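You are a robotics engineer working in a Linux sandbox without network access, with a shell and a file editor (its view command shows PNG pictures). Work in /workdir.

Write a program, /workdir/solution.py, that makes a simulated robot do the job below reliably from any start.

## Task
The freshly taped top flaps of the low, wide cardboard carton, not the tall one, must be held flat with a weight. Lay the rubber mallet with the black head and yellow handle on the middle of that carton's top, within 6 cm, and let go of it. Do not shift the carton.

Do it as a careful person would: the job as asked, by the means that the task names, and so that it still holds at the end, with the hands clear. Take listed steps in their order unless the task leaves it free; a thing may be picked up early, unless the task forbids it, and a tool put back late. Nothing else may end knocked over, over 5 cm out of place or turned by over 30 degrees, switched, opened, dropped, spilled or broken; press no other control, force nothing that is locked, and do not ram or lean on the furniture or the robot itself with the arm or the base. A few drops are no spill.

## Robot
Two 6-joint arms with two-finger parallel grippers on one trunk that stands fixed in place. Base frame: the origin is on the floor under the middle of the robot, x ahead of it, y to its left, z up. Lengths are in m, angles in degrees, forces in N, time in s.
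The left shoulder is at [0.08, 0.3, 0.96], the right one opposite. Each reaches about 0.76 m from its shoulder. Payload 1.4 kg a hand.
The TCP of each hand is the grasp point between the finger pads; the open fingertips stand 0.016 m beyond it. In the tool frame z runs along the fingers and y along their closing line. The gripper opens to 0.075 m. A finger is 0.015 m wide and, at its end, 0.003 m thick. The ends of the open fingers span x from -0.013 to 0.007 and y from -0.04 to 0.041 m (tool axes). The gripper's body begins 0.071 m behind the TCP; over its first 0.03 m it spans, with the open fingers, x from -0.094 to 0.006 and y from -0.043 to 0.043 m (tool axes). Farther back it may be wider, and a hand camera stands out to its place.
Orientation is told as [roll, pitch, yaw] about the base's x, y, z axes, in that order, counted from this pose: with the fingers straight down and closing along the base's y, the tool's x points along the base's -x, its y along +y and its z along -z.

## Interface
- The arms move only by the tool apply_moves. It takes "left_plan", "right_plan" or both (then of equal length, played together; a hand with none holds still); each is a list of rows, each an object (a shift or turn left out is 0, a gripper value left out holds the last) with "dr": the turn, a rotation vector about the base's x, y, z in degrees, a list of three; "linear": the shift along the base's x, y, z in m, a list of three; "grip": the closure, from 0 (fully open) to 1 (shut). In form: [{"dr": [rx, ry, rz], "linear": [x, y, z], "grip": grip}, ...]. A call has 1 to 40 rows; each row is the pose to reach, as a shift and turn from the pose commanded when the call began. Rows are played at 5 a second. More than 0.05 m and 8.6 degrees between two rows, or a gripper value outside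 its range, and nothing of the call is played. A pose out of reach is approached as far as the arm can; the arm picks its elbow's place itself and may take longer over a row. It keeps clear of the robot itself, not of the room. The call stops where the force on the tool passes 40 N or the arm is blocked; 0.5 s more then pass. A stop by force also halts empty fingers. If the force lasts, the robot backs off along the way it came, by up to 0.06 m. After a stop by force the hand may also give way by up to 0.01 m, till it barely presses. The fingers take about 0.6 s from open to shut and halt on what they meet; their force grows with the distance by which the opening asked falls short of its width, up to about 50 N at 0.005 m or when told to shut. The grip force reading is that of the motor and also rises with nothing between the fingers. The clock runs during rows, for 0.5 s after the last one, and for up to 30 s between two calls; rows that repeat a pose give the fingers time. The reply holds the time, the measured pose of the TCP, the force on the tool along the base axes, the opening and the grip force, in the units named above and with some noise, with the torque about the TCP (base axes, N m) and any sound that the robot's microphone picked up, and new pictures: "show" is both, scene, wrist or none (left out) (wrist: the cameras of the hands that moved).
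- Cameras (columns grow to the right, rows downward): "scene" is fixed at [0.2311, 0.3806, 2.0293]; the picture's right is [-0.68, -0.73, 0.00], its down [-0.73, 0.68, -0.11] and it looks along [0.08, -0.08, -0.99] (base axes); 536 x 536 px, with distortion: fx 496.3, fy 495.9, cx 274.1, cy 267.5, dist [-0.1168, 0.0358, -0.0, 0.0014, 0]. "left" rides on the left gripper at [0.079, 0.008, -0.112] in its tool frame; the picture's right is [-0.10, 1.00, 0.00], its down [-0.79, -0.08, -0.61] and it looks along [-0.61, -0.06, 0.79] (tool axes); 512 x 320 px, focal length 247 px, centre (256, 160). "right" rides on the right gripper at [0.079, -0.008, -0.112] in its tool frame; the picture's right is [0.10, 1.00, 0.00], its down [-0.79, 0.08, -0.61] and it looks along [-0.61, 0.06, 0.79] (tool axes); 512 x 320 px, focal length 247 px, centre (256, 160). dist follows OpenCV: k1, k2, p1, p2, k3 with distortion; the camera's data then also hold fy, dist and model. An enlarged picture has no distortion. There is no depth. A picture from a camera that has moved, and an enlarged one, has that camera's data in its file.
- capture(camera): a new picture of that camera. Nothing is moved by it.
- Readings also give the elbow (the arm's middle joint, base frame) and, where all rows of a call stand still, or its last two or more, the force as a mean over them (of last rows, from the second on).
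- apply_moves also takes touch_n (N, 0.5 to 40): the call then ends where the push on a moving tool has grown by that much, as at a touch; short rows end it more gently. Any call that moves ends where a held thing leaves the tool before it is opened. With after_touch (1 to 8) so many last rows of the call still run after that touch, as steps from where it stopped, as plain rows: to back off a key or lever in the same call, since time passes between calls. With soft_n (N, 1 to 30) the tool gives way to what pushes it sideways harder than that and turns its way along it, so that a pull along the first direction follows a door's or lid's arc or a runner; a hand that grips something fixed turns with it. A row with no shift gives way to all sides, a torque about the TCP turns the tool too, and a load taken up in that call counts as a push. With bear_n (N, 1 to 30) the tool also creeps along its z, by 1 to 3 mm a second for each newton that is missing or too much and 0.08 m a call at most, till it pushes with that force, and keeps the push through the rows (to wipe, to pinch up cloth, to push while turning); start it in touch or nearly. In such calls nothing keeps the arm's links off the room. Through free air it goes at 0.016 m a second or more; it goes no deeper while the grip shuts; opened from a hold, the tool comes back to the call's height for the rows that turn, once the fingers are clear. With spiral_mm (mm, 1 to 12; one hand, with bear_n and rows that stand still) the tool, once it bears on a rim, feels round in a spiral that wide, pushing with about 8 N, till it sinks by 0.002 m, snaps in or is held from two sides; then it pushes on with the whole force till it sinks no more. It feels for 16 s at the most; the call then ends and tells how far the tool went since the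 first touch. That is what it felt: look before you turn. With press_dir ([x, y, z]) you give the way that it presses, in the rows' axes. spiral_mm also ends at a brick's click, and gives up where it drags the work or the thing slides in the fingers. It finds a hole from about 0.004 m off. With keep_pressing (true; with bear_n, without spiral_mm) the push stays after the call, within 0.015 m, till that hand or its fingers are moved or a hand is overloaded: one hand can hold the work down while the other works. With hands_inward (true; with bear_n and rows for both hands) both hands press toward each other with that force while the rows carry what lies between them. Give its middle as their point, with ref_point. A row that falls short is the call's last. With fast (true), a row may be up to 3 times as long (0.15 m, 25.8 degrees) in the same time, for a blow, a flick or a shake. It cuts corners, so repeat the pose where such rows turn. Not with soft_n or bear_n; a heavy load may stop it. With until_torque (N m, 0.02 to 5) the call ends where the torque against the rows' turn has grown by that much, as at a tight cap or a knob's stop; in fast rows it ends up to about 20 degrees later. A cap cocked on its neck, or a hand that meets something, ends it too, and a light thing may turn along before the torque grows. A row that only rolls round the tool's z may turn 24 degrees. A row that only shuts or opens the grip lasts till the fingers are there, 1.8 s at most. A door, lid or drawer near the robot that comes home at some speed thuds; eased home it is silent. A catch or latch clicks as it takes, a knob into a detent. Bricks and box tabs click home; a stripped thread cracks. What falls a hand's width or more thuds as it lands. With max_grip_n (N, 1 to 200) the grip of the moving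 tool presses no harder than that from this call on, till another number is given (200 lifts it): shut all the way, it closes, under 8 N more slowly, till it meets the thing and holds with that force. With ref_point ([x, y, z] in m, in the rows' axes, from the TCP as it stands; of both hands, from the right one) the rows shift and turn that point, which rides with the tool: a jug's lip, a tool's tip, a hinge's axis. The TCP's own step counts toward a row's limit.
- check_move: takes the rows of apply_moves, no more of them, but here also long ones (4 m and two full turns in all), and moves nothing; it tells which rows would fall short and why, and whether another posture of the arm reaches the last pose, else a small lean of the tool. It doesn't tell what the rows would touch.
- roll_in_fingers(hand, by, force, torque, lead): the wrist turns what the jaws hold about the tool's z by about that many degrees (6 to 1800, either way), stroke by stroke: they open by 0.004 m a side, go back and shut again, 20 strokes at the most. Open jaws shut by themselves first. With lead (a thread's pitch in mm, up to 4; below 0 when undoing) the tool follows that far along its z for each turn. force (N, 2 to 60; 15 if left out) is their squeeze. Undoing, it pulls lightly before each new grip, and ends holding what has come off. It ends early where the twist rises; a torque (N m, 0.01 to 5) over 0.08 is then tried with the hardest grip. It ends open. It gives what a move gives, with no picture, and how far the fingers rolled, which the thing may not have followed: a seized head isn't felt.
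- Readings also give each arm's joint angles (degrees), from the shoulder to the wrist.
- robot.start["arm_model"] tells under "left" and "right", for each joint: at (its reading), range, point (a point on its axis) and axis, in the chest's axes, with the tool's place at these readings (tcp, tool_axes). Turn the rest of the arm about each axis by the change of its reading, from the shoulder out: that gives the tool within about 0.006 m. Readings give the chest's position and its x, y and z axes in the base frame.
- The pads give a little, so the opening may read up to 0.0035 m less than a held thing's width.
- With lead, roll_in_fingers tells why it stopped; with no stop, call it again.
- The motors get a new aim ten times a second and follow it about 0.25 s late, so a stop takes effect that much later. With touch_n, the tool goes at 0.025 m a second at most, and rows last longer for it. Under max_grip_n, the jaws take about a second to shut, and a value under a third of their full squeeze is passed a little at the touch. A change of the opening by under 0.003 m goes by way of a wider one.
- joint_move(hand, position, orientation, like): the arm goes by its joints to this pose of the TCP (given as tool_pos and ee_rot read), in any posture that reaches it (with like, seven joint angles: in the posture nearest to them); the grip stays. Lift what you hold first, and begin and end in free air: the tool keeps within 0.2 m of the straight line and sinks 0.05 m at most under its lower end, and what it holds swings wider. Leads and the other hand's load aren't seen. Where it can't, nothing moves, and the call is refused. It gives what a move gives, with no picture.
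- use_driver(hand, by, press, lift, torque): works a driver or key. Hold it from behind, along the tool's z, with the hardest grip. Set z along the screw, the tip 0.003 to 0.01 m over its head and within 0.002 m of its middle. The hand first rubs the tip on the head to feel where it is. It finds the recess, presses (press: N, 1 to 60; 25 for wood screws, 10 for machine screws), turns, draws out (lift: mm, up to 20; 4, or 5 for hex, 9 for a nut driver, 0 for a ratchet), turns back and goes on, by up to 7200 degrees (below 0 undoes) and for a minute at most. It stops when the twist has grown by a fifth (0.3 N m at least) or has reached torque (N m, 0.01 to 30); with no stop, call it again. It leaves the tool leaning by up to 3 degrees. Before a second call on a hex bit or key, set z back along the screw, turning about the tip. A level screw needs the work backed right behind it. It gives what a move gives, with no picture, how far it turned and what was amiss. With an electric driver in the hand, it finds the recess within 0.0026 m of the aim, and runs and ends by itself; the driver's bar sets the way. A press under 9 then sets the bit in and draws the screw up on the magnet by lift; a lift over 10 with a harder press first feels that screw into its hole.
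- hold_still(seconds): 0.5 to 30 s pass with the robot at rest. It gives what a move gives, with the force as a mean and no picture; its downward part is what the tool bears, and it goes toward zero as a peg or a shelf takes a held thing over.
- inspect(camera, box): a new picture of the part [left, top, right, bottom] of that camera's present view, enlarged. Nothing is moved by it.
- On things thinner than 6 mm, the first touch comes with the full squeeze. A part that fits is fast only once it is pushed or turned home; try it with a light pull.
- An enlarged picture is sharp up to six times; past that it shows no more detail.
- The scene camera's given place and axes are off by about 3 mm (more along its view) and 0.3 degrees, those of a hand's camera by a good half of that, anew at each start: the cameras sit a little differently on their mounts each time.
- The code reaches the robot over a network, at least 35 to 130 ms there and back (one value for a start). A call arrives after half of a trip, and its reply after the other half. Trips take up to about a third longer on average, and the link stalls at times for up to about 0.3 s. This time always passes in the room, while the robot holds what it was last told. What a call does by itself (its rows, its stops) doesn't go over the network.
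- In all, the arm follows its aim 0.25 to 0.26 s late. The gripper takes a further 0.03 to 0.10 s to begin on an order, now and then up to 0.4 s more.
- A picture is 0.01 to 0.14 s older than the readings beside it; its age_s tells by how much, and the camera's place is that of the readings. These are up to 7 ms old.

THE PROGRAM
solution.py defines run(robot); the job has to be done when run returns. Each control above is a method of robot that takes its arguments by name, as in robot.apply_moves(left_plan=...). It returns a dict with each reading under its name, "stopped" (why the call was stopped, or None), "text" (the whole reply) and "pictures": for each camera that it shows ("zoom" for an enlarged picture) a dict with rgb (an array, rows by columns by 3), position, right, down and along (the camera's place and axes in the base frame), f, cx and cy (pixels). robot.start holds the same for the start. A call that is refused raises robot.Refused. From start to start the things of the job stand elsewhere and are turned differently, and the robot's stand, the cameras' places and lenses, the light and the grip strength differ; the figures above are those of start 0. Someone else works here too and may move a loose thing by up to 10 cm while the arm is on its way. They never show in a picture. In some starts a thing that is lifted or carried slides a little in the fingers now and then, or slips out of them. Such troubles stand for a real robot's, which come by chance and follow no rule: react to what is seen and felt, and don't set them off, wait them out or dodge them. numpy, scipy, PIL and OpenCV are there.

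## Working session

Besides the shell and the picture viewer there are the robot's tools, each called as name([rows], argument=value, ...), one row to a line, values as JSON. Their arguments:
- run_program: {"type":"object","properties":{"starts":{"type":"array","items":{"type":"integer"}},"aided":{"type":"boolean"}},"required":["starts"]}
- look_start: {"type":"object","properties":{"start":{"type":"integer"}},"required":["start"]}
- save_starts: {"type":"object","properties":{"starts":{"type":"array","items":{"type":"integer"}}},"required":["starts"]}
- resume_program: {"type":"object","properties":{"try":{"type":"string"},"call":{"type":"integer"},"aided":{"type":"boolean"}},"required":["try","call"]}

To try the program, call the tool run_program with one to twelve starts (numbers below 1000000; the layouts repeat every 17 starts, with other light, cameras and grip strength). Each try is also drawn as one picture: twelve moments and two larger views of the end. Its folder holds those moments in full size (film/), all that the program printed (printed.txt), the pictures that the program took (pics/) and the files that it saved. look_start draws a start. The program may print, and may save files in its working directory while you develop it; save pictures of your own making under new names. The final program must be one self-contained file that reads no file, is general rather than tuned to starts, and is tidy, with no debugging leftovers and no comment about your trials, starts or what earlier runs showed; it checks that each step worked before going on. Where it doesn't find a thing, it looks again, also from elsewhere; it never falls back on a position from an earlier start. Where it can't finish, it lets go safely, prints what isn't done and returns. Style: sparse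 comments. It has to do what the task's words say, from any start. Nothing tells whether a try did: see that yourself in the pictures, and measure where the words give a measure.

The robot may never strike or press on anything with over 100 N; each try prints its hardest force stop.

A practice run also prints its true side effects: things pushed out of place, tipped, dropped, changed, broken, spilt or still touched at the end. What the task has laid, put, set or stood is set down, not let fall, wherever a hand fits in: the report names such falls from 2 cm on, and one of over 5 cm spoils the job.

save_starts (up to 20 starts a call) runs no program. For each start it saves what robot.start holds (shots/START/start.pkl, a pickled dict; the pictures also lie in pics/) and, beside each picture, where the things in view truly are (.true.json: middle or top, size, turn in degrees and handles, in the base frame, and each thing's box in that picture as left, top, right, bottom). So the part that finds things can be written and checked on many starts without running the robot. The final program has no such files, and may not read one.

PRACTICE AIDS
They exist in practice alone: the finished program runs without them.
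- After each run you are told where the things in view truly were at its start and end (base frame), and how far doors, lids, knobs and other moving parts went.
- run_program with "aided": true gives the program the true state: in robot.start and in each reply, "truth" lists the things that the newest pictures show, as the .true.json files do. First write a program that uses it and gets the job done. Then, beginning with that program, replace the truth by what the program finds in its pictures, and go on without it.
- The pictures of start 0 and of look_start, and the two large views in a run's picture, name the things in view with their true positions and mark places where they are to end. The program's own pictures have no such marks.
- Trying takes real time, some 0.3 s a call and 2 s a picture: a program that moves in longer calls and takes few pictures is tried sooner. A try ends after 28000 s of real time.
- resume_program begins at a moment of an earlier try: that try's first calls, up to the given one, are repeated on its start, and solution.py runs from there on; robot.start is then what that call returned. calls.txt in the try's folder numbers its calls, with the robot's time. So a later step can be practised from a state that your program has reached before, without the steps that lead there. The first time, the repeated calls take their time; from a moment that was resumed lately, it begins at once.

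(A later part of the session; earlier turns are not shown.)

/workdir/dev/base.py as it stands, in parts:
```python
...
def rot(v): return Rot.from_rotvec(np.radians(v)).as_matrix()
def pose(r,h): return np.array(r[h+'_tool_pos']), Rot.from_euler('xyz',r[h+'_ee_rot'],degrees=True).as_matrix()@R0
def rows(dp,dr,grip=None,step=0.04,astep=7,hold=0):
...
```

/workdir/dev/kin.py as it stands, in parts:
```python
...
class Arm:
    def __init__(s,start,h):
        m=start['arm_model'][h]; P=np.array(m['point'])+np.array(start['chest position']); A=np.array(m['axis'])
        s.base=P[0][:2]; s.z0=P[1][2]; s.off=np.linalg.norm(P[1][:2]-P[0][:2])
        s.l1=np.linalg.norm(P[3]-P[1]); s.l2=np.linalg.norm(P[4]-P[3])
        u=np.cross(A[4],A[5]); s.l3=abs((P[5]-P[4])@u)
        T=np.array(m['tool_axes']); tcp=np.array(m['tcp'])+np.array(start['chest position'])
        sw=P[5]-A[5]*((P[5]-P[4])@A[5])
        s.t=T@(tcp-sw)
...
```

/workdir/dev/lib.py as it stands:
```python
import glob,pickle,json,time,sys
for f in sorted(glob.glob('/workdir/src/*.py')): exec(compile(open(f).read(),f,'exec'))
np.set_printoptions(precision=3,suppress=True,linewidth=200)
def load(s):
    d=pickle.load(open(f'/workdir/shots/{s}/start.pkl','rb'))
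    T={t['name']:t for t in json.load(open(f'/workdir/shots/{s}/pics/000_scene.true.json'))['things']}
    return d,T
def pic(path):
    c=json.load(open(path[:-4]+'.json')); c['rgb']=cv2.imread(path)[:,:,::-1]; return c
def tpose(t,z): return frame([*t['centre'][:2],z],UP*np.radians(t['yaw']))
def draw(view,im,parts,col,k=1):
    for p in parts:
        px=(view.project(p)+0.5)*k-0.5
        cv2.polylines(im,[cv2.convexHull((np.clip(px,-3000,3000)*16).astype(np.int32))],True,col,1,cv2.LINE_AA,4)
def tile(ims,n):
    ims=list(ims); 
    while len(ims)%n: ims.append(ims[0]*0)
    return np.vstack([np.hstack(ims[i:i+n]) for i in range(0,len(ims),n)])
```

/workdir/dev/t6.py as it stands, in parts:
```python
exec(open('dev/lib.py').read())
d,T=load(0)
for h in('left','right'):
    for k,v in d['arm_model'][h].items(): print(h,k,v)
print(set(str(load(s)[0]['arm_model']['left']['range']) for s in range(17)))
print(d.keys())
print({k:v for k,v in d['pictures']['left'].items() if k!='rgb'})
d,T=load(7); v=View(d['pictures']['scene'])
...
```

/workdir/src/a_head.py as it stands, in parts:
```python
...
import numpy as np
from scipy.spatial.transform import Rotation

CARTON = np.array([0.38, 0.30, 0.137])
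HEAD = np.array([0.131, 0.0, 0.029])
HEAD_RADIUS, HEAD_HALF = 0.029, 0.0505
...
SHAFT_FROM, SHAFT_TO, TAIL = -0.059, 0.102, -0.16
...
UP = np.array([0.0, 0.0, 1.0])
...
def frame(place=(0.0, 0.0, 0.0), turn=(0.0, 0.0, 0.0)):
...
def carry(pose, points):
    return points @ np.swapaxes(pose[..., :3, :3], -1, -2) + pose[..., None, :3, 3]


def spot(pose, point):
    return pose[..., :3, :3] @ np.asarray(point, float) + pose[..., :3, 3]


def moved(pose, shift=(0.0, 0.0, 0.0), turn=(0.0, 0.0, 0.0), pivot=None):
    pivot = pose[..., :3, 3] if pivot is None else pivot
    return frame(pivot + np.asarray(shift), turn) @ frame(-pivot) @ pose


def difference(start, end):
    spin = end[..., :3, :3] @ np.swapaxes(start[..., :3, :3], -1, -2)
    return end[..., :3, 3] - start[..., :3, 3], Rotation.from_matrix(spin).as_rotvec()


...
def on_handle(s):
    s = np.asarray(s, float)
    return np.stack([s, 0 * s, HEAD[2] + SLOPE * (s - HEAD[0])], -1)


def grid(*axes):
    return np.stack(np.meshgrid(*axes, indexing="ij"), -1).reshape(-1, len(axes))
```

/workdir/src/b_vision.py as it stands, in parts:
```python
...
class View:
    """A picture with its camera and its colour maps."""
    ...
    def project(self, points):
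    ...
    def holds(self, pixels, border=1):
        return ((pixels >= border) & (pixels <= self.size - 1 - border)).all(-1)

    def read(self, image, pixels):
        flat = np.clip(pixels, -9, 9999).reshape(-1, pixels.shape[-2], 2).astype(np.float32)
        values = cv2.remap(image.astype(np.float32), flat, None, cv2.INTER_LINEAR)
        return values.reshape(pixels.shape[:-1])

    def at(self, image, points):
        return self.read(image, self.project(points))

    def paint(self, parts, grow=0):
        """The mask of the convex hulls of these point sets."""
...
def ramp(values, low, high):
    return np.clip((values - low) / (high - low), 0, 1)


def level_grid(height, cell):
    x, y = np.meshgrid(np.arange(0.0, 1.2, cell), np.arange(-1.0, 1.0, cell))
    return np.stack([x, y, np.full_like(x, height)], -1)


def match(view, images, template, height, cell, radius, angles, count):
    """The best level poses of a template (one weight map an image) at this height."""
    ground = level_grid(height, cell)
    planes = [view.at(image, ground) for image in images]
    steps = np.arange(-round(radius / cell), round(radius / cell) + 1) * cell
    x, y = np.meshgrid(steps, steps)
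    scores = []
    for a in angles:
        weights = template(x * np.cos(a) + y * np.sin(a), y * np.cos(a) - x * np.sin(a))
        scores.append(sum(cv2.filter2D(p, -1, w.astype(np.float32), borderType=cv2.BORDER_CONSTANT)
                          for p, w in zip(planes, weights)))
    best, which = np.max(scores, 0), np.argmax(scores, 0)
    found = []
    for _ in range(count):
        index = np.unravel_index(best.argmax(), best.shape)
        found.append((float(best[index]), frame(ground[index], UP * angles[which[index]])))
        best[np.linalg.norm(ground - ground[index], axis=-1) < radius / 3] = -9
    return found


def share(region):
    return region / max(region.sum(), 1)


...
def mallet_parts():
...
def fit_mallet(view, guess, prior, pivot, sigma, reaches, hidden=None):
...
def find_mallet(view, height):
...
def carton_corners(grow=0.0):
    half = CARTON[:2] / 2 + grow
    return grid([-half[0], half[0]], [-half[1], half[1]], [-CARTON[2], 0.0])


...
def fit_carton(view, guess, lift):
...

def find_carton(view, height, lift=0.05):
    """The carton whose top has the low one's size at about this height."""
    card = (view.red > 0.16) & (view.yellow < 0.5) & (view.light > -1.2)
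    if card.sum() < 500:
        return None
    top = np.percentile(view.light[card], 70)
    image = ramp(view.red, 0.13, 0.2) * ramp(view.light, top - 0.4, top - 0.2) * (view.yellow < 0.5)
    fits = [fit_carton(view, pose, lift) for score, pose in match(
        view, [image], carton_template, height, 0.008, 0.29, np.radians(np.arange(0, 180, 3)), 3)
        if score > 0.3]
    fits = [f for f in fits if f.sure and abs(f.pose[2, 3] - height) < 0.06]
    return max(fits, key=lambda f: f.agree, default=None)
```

```bash
cd /workdir && python3 - <<'E'
p='src/b_vision.py'; s=open(p).read()
old=s[s.index("def find_carton"):]
new='''def find_carton(view, height, lift=0.05):
    """The carton whose top has the low one's size at about this height."""
    card = (view.red > 0.09) & (view.yellow < 0.35) & (view.olive > 0.22) & (view.light > -1.2)
    if card.sum() < 500:
        return None
    top = np.percentile(view.light[card], 70)
    tone = np.median(view.red[card & (view.light > top - 0.15)])
    image = ramp(view.red, 0.6 * tone, 0.85 * tone) * ramp(view.light, top - 0.4, top - 0.2) * card
    fits = [fit_carton(view, pose, lift) for score, pose in match(
        view, [image], carton_template, height, 0.008, 0.29, np.radians(np.arange(0, 180, 3)), 3)
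        if score > 0.3]
    fits = [f for f in fits if f.sure and abs(f.pose[2, 3] - height) < 0.06]
    return max(fits, key=lambda f: f.agree, default=None)


def survey_table(view, carton, hidden):
    """Maps of the distance to the table's edge and to the other things that lie on it."""
    height = carton[2, 3] - CARTON[2]
    ground = level_grid(height, CELL)
    near = np.linalg.norm(ground - carton[:3, 3], axis=-1) < 0.65
    near &= view.holds(view.project(ground))
    yellow, red, light = (view.at(image, ground) for image in (view.yellow, view.red, view.light))
    bare = near & (yellow > 0.07) & (yellow < 0.35) & (red < 0.06) & (light > -1.0)
    if bare.sum() < 400:
        return None
    tone = np.median(light[bare])
    bare = ndimage.binary_opening(bare & (light > tone - 0.3), np.ones((5, 5)))
    pieces, count = ndimage.label(bare)
    sizes = np.bincount(pieces.ravel())
    cells = np.argwhere(bare & (sizes[pieces] > 150))[:, ::-1]
    if len(cells) < 400:
        return None
    top = cv2.fillConvexPoly(np.zeros(bare.shape, np.uint8), cv2.convexHull(cells.astype(np.int32)), 1)
    inside = (ndimage.distance_transform_edt(top) - ndimage.distance_transform_edt(1 - top)) * CELL
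    other = (inside > 0.004) & (light < tone - 0.5) & (view.at(hidden, ground) < 0.1)
    other = ndimage.binary_opening(ndimage.binary_closing(other), np.ones((3, 3)))
    raised = level_grid(height + CLUTTER / 2, CELL)
    beneath = view.place + (raised - view.place) * (view.place[2] - height) / (view.place[2] - raised[..., 2:])
    other = look_up(other, beneath)
    apart = ndimage.distance_transform_edt(~other) * CELL if other.any() else np.ones(other.shape)
    return SimpleNamespace(inside=inside, apart=apart)
'''
s=s.replace(old,new)
s=s.replace('''def match(view''','''def look_up(chart, points):
    column = np.clip(points[..., 0] / CELL + 0.5, 0, chart.shape[1] - 1).astype(int)
    row = np.clip((points[..., 1] + 1.0) / CELL + 0.5, 0, chart.shape[0] - 1).astype(int)
    return chart[row, column]


def match(view''')
open(p,'w').write(s)
p='src/a_head.py'; s=open(p).read()
s=s.replace("from scipy.spatial","from scipy import ndimage\nfrom scipy.spatial").replace("UP = np","CLUTTER = 0.07\nCELL = 0.005\nUP = np")
open(p,'w').write(s)
E
cat > src/c_robot.py <<'E'
# ---------------------------------------------------------------- the robot's shape

# Joints: azimuth, upper arm's rise, elbow's bend, wrist's pitch, swing and roll.
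LOW = np.radians([-100, -20, 15, -60, -78, -114])
HIGH = np.radians([100, 150, 150, 99, 78, 114])
EASE = np.radians([15, 10, 15, 10, 25, 12])


class Arm:
    """The kinematics of one arm."""

    def __init__(self, start, side):
        model, chest = start["arm_model"][side], np.array(start["chest position"])
        points, axes = np.array(model["point"]) + chest, np.array(model["axis"])
        self.side, self.outward = side, np.sign(points[0, 1])
        self.base = np.append(points[0, :2], points[1, 2])
        self.offset, self.upper, self.lower = (
            np.linalg.norm(v) for v in (points[1] - self.base, points[3] - points[1], points[4] - points[3]))
        self.wrist = abs((points[5] - points[4]) @ np.cross(axes[4], axes[5]))
        hub = points[5] - axes[5] * ((points[5] - points[4]) @ axes[5])
        self.tool = np.array(model["tool_axes"]) @ (np.array(model["tcp"]) + chest - hub)

    def joints(self, pose):
        hub = spot(pose, -self.tool) - self.base
        azimuth = np.arctan2(hub[..., 1], hub[..., 0])
        plane = np.swapaxes(frame(turn=azimuth[..., None] * UP)[..., :3, :3], -1, -2) @ pose[..., :3, :3]
        x, z = plane[..., 0], plane[..., 2]
        swing, slope = np.arcsin(np.clip(z[..., 1], -1, 1)), np.arctan2(z[..., 2], z[..., 0])
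        out = np.hypot(hub[..., 0], hub[..., 1]) - self.offset - self.wrist * np.cos(slope)
        high = hub[..., 2] - self.wrist * np.sin(slope)
        a, b = self.upper, self.lower
        bend = np.arccos(np.clip((out ** 2 + high ** 2 - a * a - b * b) / (2 * a * b), -1, 1))
        rise = np.arctan2(high, out) + np.arctan2(b * np.sin(bend), a + b * np.cos(bend))
        level = np.stack([np.sin(slope), 0 * slope, -np.cos(slope)], -1)
        roll = np.arctan2((x * np.cross(z, level)).sum(-1), (x * level).sum(-1))
        return np.stack([azimuth, rise, bend, rise - bend - slope, swing, roll], -1)

    def forward(self, joints):
        """The tool's pose, and balls (centre, radius) that fill the arm's links."""
        azimuth, rise, bend, pitch, swing, roll = np.moveaxis(joints, -1, 0)[..., None]
        out = np.concatenate([np.cos(azimuth), np.sin(azimuth), 0 * azimuth], -1)

        def along(angle):
            return out * np.cos(angle) + UP * np.sin(angle)

        slope = rise - bend - pitch
        shoulder = self.base + self.offset * out
        elbow = shoulder + self.upper * along(rise)
        wrist = elbow + self.lower * along(rise - bend)
        hub = wrist + self.wrist * along(slope)
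        z = along(slope) * np.cos(swing) + np.cross(UP, out) * np.sin(swing)
        level = along(slope - np.pi / 2)
        x = level * np.cos(roll) + np.cross(z, level) * np.sin(roll)
        pose = frame(hub)
        pose[..., :3, :3] = np.stack([x, np.cross(z, x), z], -1)
        pose[..., :3, 3] = spot(pose, self.tool)
        chain = [shoulder + t * (elbow - shoulder) for t in (0.35, 0.55, 0.8)]
        chain += [elbow + t * (wrist - elbow) for t in (0, 0.25, 0.5, 0.75, 1)]
        chain += [hub, hub - 0.035 * level]
        return pose, np.concatenate([np.stack(chain, -2), np.full(hub.shape[:-1] + (10, 1), 0.042)], -1)


def strain(joints):
    """Nothing in the middle of the joints' ranges, one at a limit, infinite beyond it."""
    near = np.maximum(1 - np.minimum(joints - LOW, HIGH - joints) / EASE, 0)
    return np.where((near > 1).any(-1), np.inf, (near ** 2).sum(-1))


def finger_balls(opening, across=3):
    stations = [(0.0145, -0.007, 0.0015), (0.001, -0.018, 0.0045), (-0.019, -0.037, 0.0085),
                (-0.036, -0.06, 0.0125), (-0.058, -0.089, 0.017)]
    return np.array([(x, side * (opening / 2 + r), z, r) for side in (1, -1) for z, edge, r in stations
                     for x in np.linspace(edge + r, 0.007 - r, across)])


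def palm_balls():
    body = [(x, y, -0.088, 0.018) for x in (-0.078, -0.044, -0.01) for y in (-0.028, 0.028)]
    return np.array(body + [(-0.044, 0, -0.125, 0.032), (0.02, 0, -0.122, 0.008),
                            (0.052, 0, -0.122, 0.008), (0.088, 0, -0.122, 0.018)])


def hand_balls(opening):
    return np.vstack([finger_balls(opening, 2), palm_balls()])


def mallet_balls():
    head = [(*(HEAD + [0, y, 0]), HEAD_RADIUS) for y in (-0.03, 0, 0.03)]
    return np.array(head + [(*on_handle(s), 0.014) for s in np.linspace(TAIL + 0.012, 0.08, 8)])


def placed(pose, balls):
    centres = carry(pose, balls[..., :3])
    return np.concatenate([centres, np.broadcast_to(balls[..., 3:], centres.shape[:-1] + (1,))], -1)


E
cat > dev/t7.py <<'E'
exec(open('dev/lib.py').read())
ims=[]
S=[int(a) for a in sys.argv[1:]] 
for s in S:
    d,T=load(s); v=View(d['pictures']['scene'])
    m=find_mallet(v,0.81); c=find_carton(v,0.935)
    if c is None or m is None: print(s,'none'); continue
    e=difference(tpose(T['carton'],0.927),c.pose)[0]
    mp=fit_mallet(v,m.pose,moved(m.pose,UP*(c.pose[2,3]-0.137-m.pose[2,3])),m.pose[:3,3],[.05,.05,1e-3,1e-3,1e-3,.2],(5,3,2)).pose
    hid=v.paint([carry(mp,p) for p in mallet_parts()]+[carry(mp,mallet_balls()[3:,:3])],7)|v.paint([carry(c.pose,carton_corners())],4)
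    for h in('left','right'):
        a=Arm(d,h); P=frame(d[h+'_tool_pos']); P[:3,:3]=Rotation.from_euler('xyz',d[h+'_ee_rot'],degrees=True).as_matrix()@np.diag([-1,1,-1])
        q=a.joints(P); P2,links=a.forward(q); assert abs(P2-P).max()<1e-6
        for b in np.vstack([links,placed(P,hand_balls(.075))]):
            cv2.circle(hid,tuple(int(x) for x in v.project(b[:3])),int(500*(b[3]+0.015)/(v.place[2]-b[2])),1,-1)
    t=survey_table(v,c.pose,hid)
    g=level_grid(0.79,CELL); px=v.project(g).astype(np.float32)
    im=cv2.remap(np.ascontiguousarray(d['pictures']['scene']['rgb'][:,:,::-1]),px,None,cv2.INTER_LINEAR)
    if t:
        im[abs(t.inside)<0.006]=(0,255,0); im[(t.apart>0)&(t.apart<0.008)]=(0,0,255)
    if 'tape measure' in T: print(s,np.round(e*1000),'tape',t and look_up(t.apart,np.array(T['tape measure']['centre'])))
    im=im[90:390,30:230].copy(); cv2.putText(im,str(s),(2,16),0,.6,(255,0,0),2); ims.append(im)
cv2.imwrite('v.png',tile(ims,9))
E
python3 dev/t7.py $(seq 0 35) | paste - - -
```

```text
0 [-3. -4. -6.] tape 1.0	1 [  7.   0. -10.] tape 1.0	3 [-5.  7. -5.] tape 0.0
4 [ 1. -3. -5.] tape 0.0	5 [ 8.  2. -9.] tape 0.0	7 [ 1.  0. -0.] tape 0.0
8 [  6.  -1. -12.] tape 1.0	9 [-1. -1.  0.] tape 0.0	11 [ 5. -1. -7.] tape 0.0
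12 [ 6.  1. -6.] tape None	13 [ -2.  -2. -10.] tape 0.0	14 [ 7. -0. -0.] tape 0.19319679086361657
15 [-2. -4. -3.] tape 1.0	16 [  0.   1. -10.] tape 0.0158113883008419	17 [ 5. 10. -6.] tape 1.0
18 [-4.  4. -2.] tape None	20 [-3.  2. -0.] tape 0.0	21 [ 6. -0. -3.] tape 0.0
22 [ 5. -2. -4.] tape 0.0	24 [ 5. -3.  1.] tape 0.0	25 [ 3. -2. -7.] tape 0.0
26 [ 1. -1. -8.] tape 0.0	28 [2. 1. 6.] tape 1.0	29 [-2. -1.  6.] tape 0.0
30 [ 2. -2.  8.] tape None	31 [ -2.   1. -10.] tape 1.0	32 [-0.  1. -2.] tape 1.0
33 [-4. -1. -4.] tape None	34 [ 13.   3. -12.] tape 1.0	35 [-8.  5.  7.] tape 1.0
```

View /workdir/v.png

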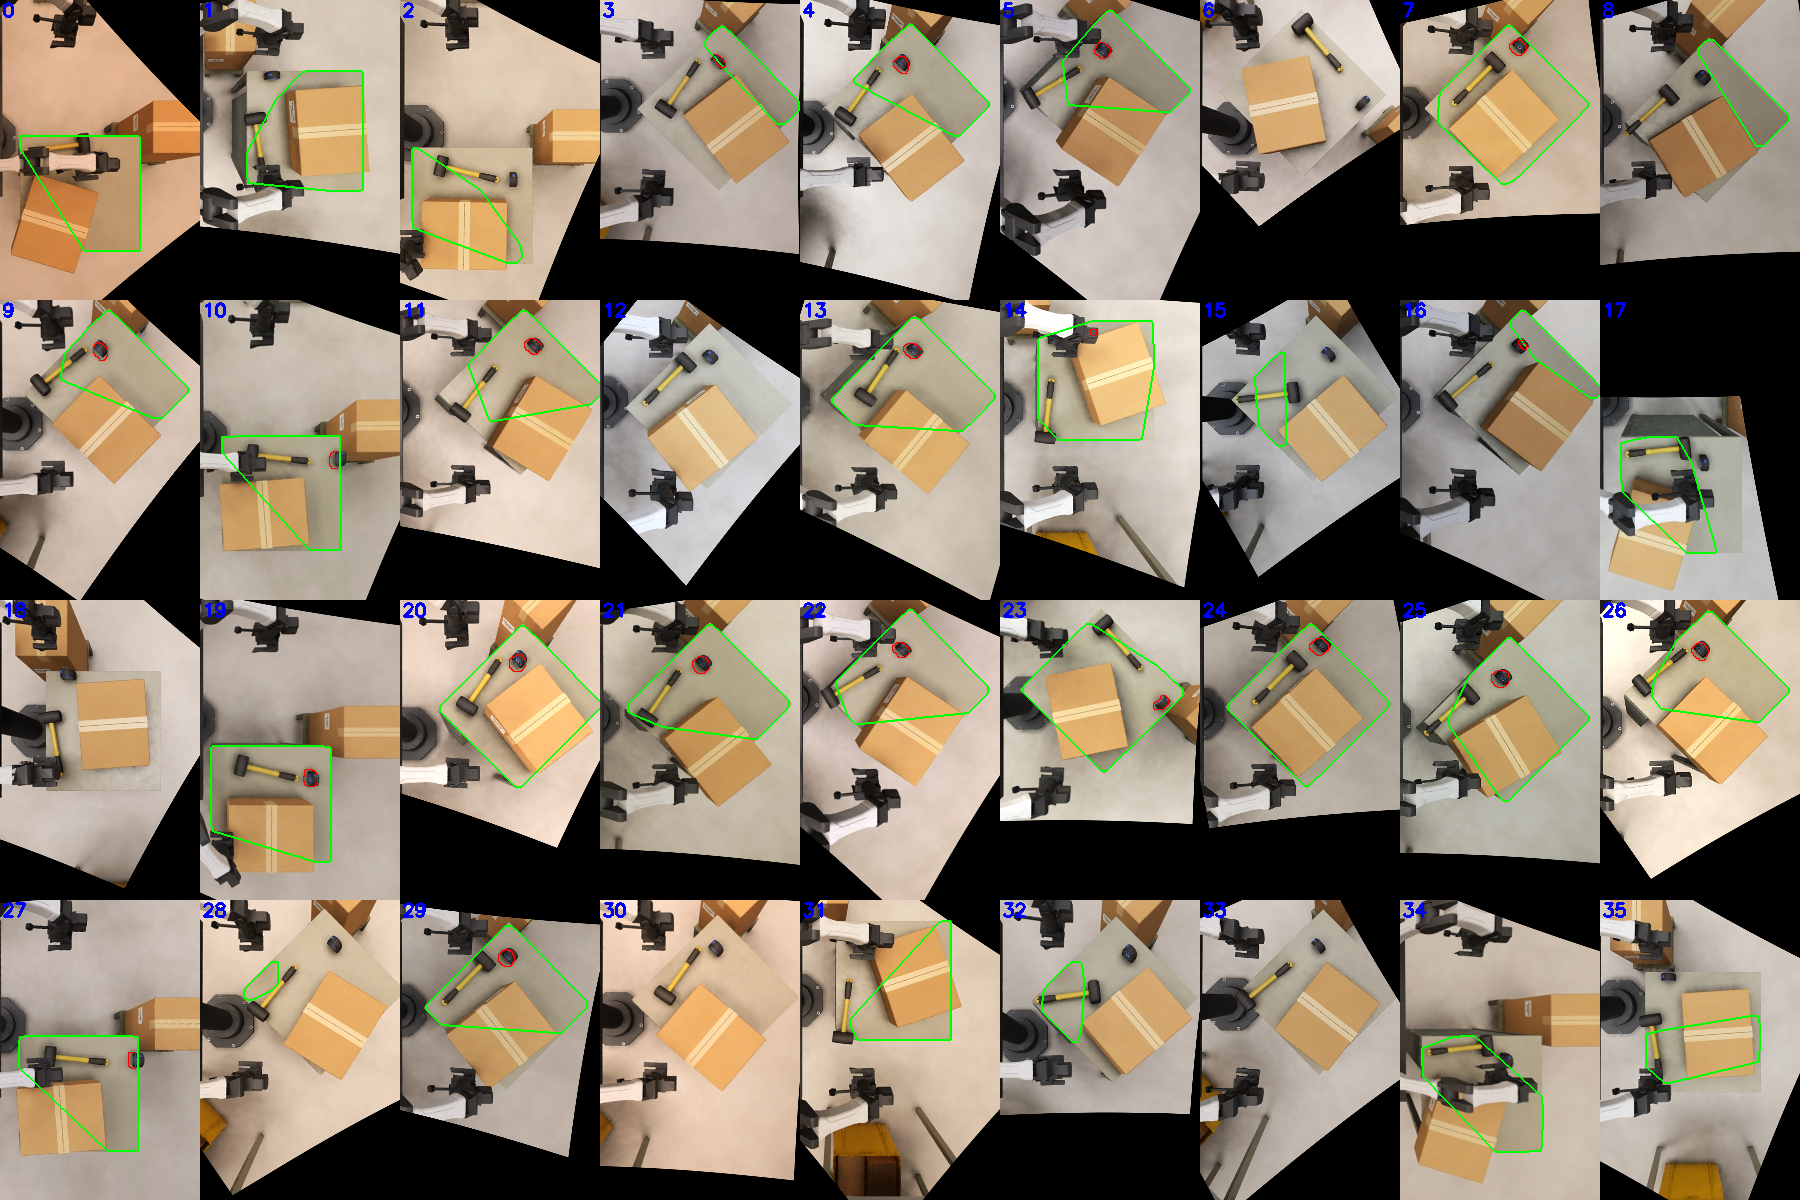

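```bash
cd /workdir && cat > dev/t8.py <<'E'
exec(open('dev/lib.py').read())
ims=[]
for s in [6,12,18,28,30,33,8,1,17]:
    d,T=load(s); v=View(d['pictures']['scene'])
    g=level_grid(0.79,CELL)
    ims.append(np.vstack([np.clip(x,0,255).astype(np.uint8)[90:390,30:230] for x in (v.at(v.yellow,g)*1000+60,v.at(v.red,g)*1000+128,v.at(v.light,g)*200+230)]))
cv2.imwrite('v.png',np.hstack(ims))
E
python3 dev/t8.py
```

```text
(no output)
```

View /workdir/v.png

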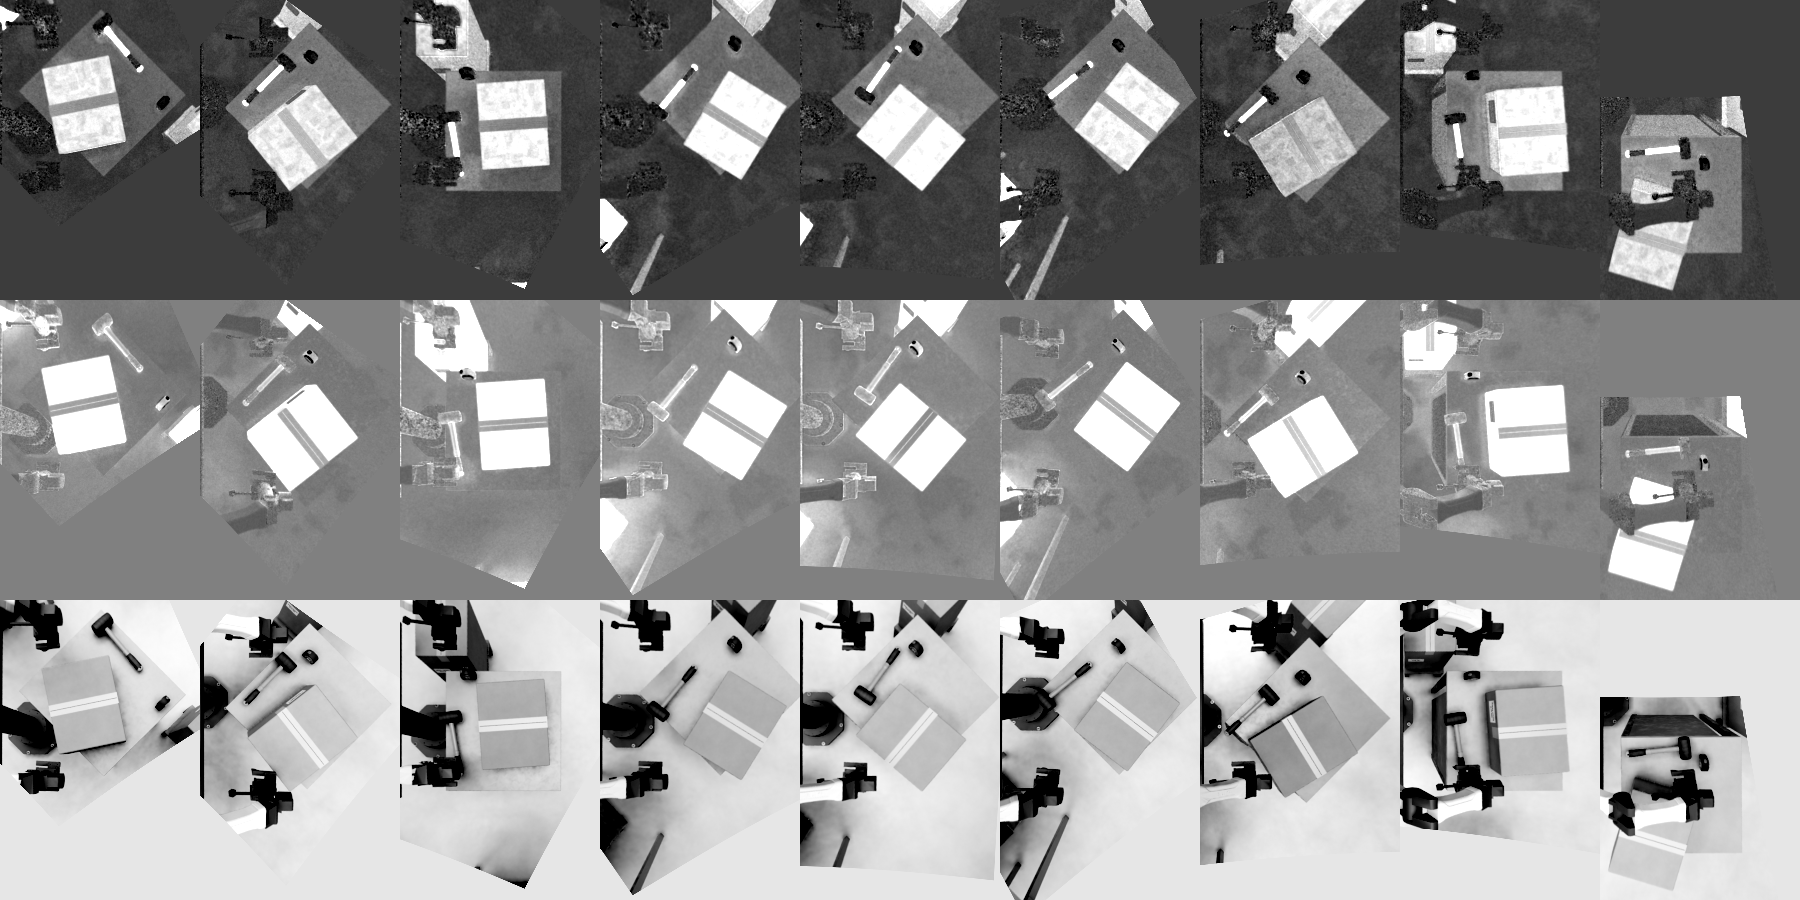

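```bash
cd /workdir && python3 - <<'E'
p='src/b_vision.py'; s=open(p).read()
old=s[s.index("def survey_table"):]
new='''def survey_table(view, height, hidden):
    """The table's pose, and a chart of the distance to the other things that lie on it."""
    yellow = cv2.GaussianBlur(view.yellow, (0, 0), 1.5)
    bare = (yellow > 0.025) & (view.red < 0.06) & (view.light > -0.8) & (hidden == 0)
    if bare.sum() < 1000:
        return None
    tone = np.median(view.light[bare])
    evidence = 2 * ramp(yellow, 0.0, 0.035) * (view.red < 0.06) * (view.light > tone - 0.45) - 1
    evidence = evidence * (hidden == 0)

    def square(s, t):
        return share(np.maximum(np.abs(s), np.abs(t)) < TABLE / 2),

    (score, pose), = match(view, [evidence], square, height, 0.01, 0.43, np.radians(np.arange(0, 90, 1.5)), 1)
    if score < 0.1:
        return None
    ground = level_grid(height + CLUTTER / 2, CELL)
    other = (view.at(view.light, ground) < tone - 0.65) | (view.at(view.olive, ground) < -0.15)
    rays = ground - view.place
    beneath = ground + rays * (height - ground[..., 2:]) / rays[..., 2:]
    other &= (box_gap(pose, beneath, [TABLE / 2, TABLE / 2, 1]) < -0.012) & (view.at(hidden, ground) < 0.1)
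    other = ndimage.binary_opening(ndimage.binary_closing(other), np.ones((3, 3)))
    apart = ndimage.distance_transform_edt(~other) * CELL if other.any() else np.ones(other.shape)
    return SimpleNamespace(pose=pose, apart=apart, score=score)
'''
s=s.replace(old,new)
open(p,'w').write(s)
p='src/a_head.py'; s=open(p).read()
s=s.replace("CLUTTER = 0.07","TABLE = 0.59\nCLUTTER = 0.07")
s=s.replace('''def grid(''','''def box_gap(pose, points, half):
    out = np.abs((points - pose[:3, 3]) @ pose[:3, :3]) - half
    x, y, z = out[..., 0], out[..., 1], out[..., 2]
    outside = np.sqrt(np.maximum(x, 0) ** 2 + np.maximum(y, 0) ** 2 + np.maximum(z, 0) ** 2)
    return outside + np.minimum(np.maximum(np.maximum(x, y), z), 0)


def grid(''')
open(p,'w').write(s)
p='dev/t7.py'; s=open(p).read()
s=s.replace("t=survey_table(v,c.pose,hid)","t=survey_table(v,c.pose[2,3]-0.137,hid)").replace("im[abs(t.inside)<0.006]","im[abs(box_gap(t.pose,g,[TABLE/2,TABLE/2,1]))<0.003]").replace("'tape',","t and round(t.score,2),'tape',")
open(p,'w').write(s)
E
python3 dev/t7.py $(seq 0 35) | cut -c1-40| paste - - -
```

```text
0 [-3. -4. -6.] 0.35 tape 1.0	1 [  7.   0. -10.] 0.31 tape 0.0	3 [-5.  7. -5.] 0.45 tape 0.0
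4 [ 1. -3. -5.] 0.5 tape 0.0	5 [ 8.  2. -9.] 0.43 tape 0.0	7 [ 1.  0. -0.] 0.38 tape 0.0
8 [  6.  -1. -12.] 0.42 tape 0.0	9 [-1. -1.  0.] 0.5 tape 0.0	11 [ 5. -1. -7.] 0.51 tape 0.0
12 [ 6.  1. -6.] 0.45 tape 0.0	13 [ -2.  -2. -10.] 0.51 tape 0.0	14 [ 7. -0. -0.] 0.32 tape 1.0
15 [-2. -4. -3.] 0.48 tape 0.0	16 [  0.   1. -10.] 0.38 tape 0.0	17 [ 5. 10. -6.] 0.44 tape 0.0
18 [-4.  4. -2.] 0.28 tape 0.005	20 [-3.  2. -0.] 0.37 tape 0.0	21 [ 6. -0. -3.] 0.53 tape 0.0
22 [ 5. -2. -4.] 0.45 tape 0.0	24 [ 5. -3.  1.] 0.36 tape 0.0	25 [ 3. -2. -7.] 0.4 tape 0.0
26 [ 1. -1. -8.] 0.48 tape 0.0	28 [2. 1. 6.] 0.45 tape 0.0	29 [-2. -1.  6.] 0.43 tape 0.0
30 [ 2. -2.  8.] 0.48 tape 0.0	31 [ -2.   1. -10.] 0.31 tape 1.0	32 [-0.  1. -2.] 0.42 tape 0.0
33 [-4. -1. -4.] 0.41 tape 0.0	34 [ 13.   3. -12.] 0.27 tape 0.01414213	35 [-8.  5.  7.] 0.35 tape 0.0
```

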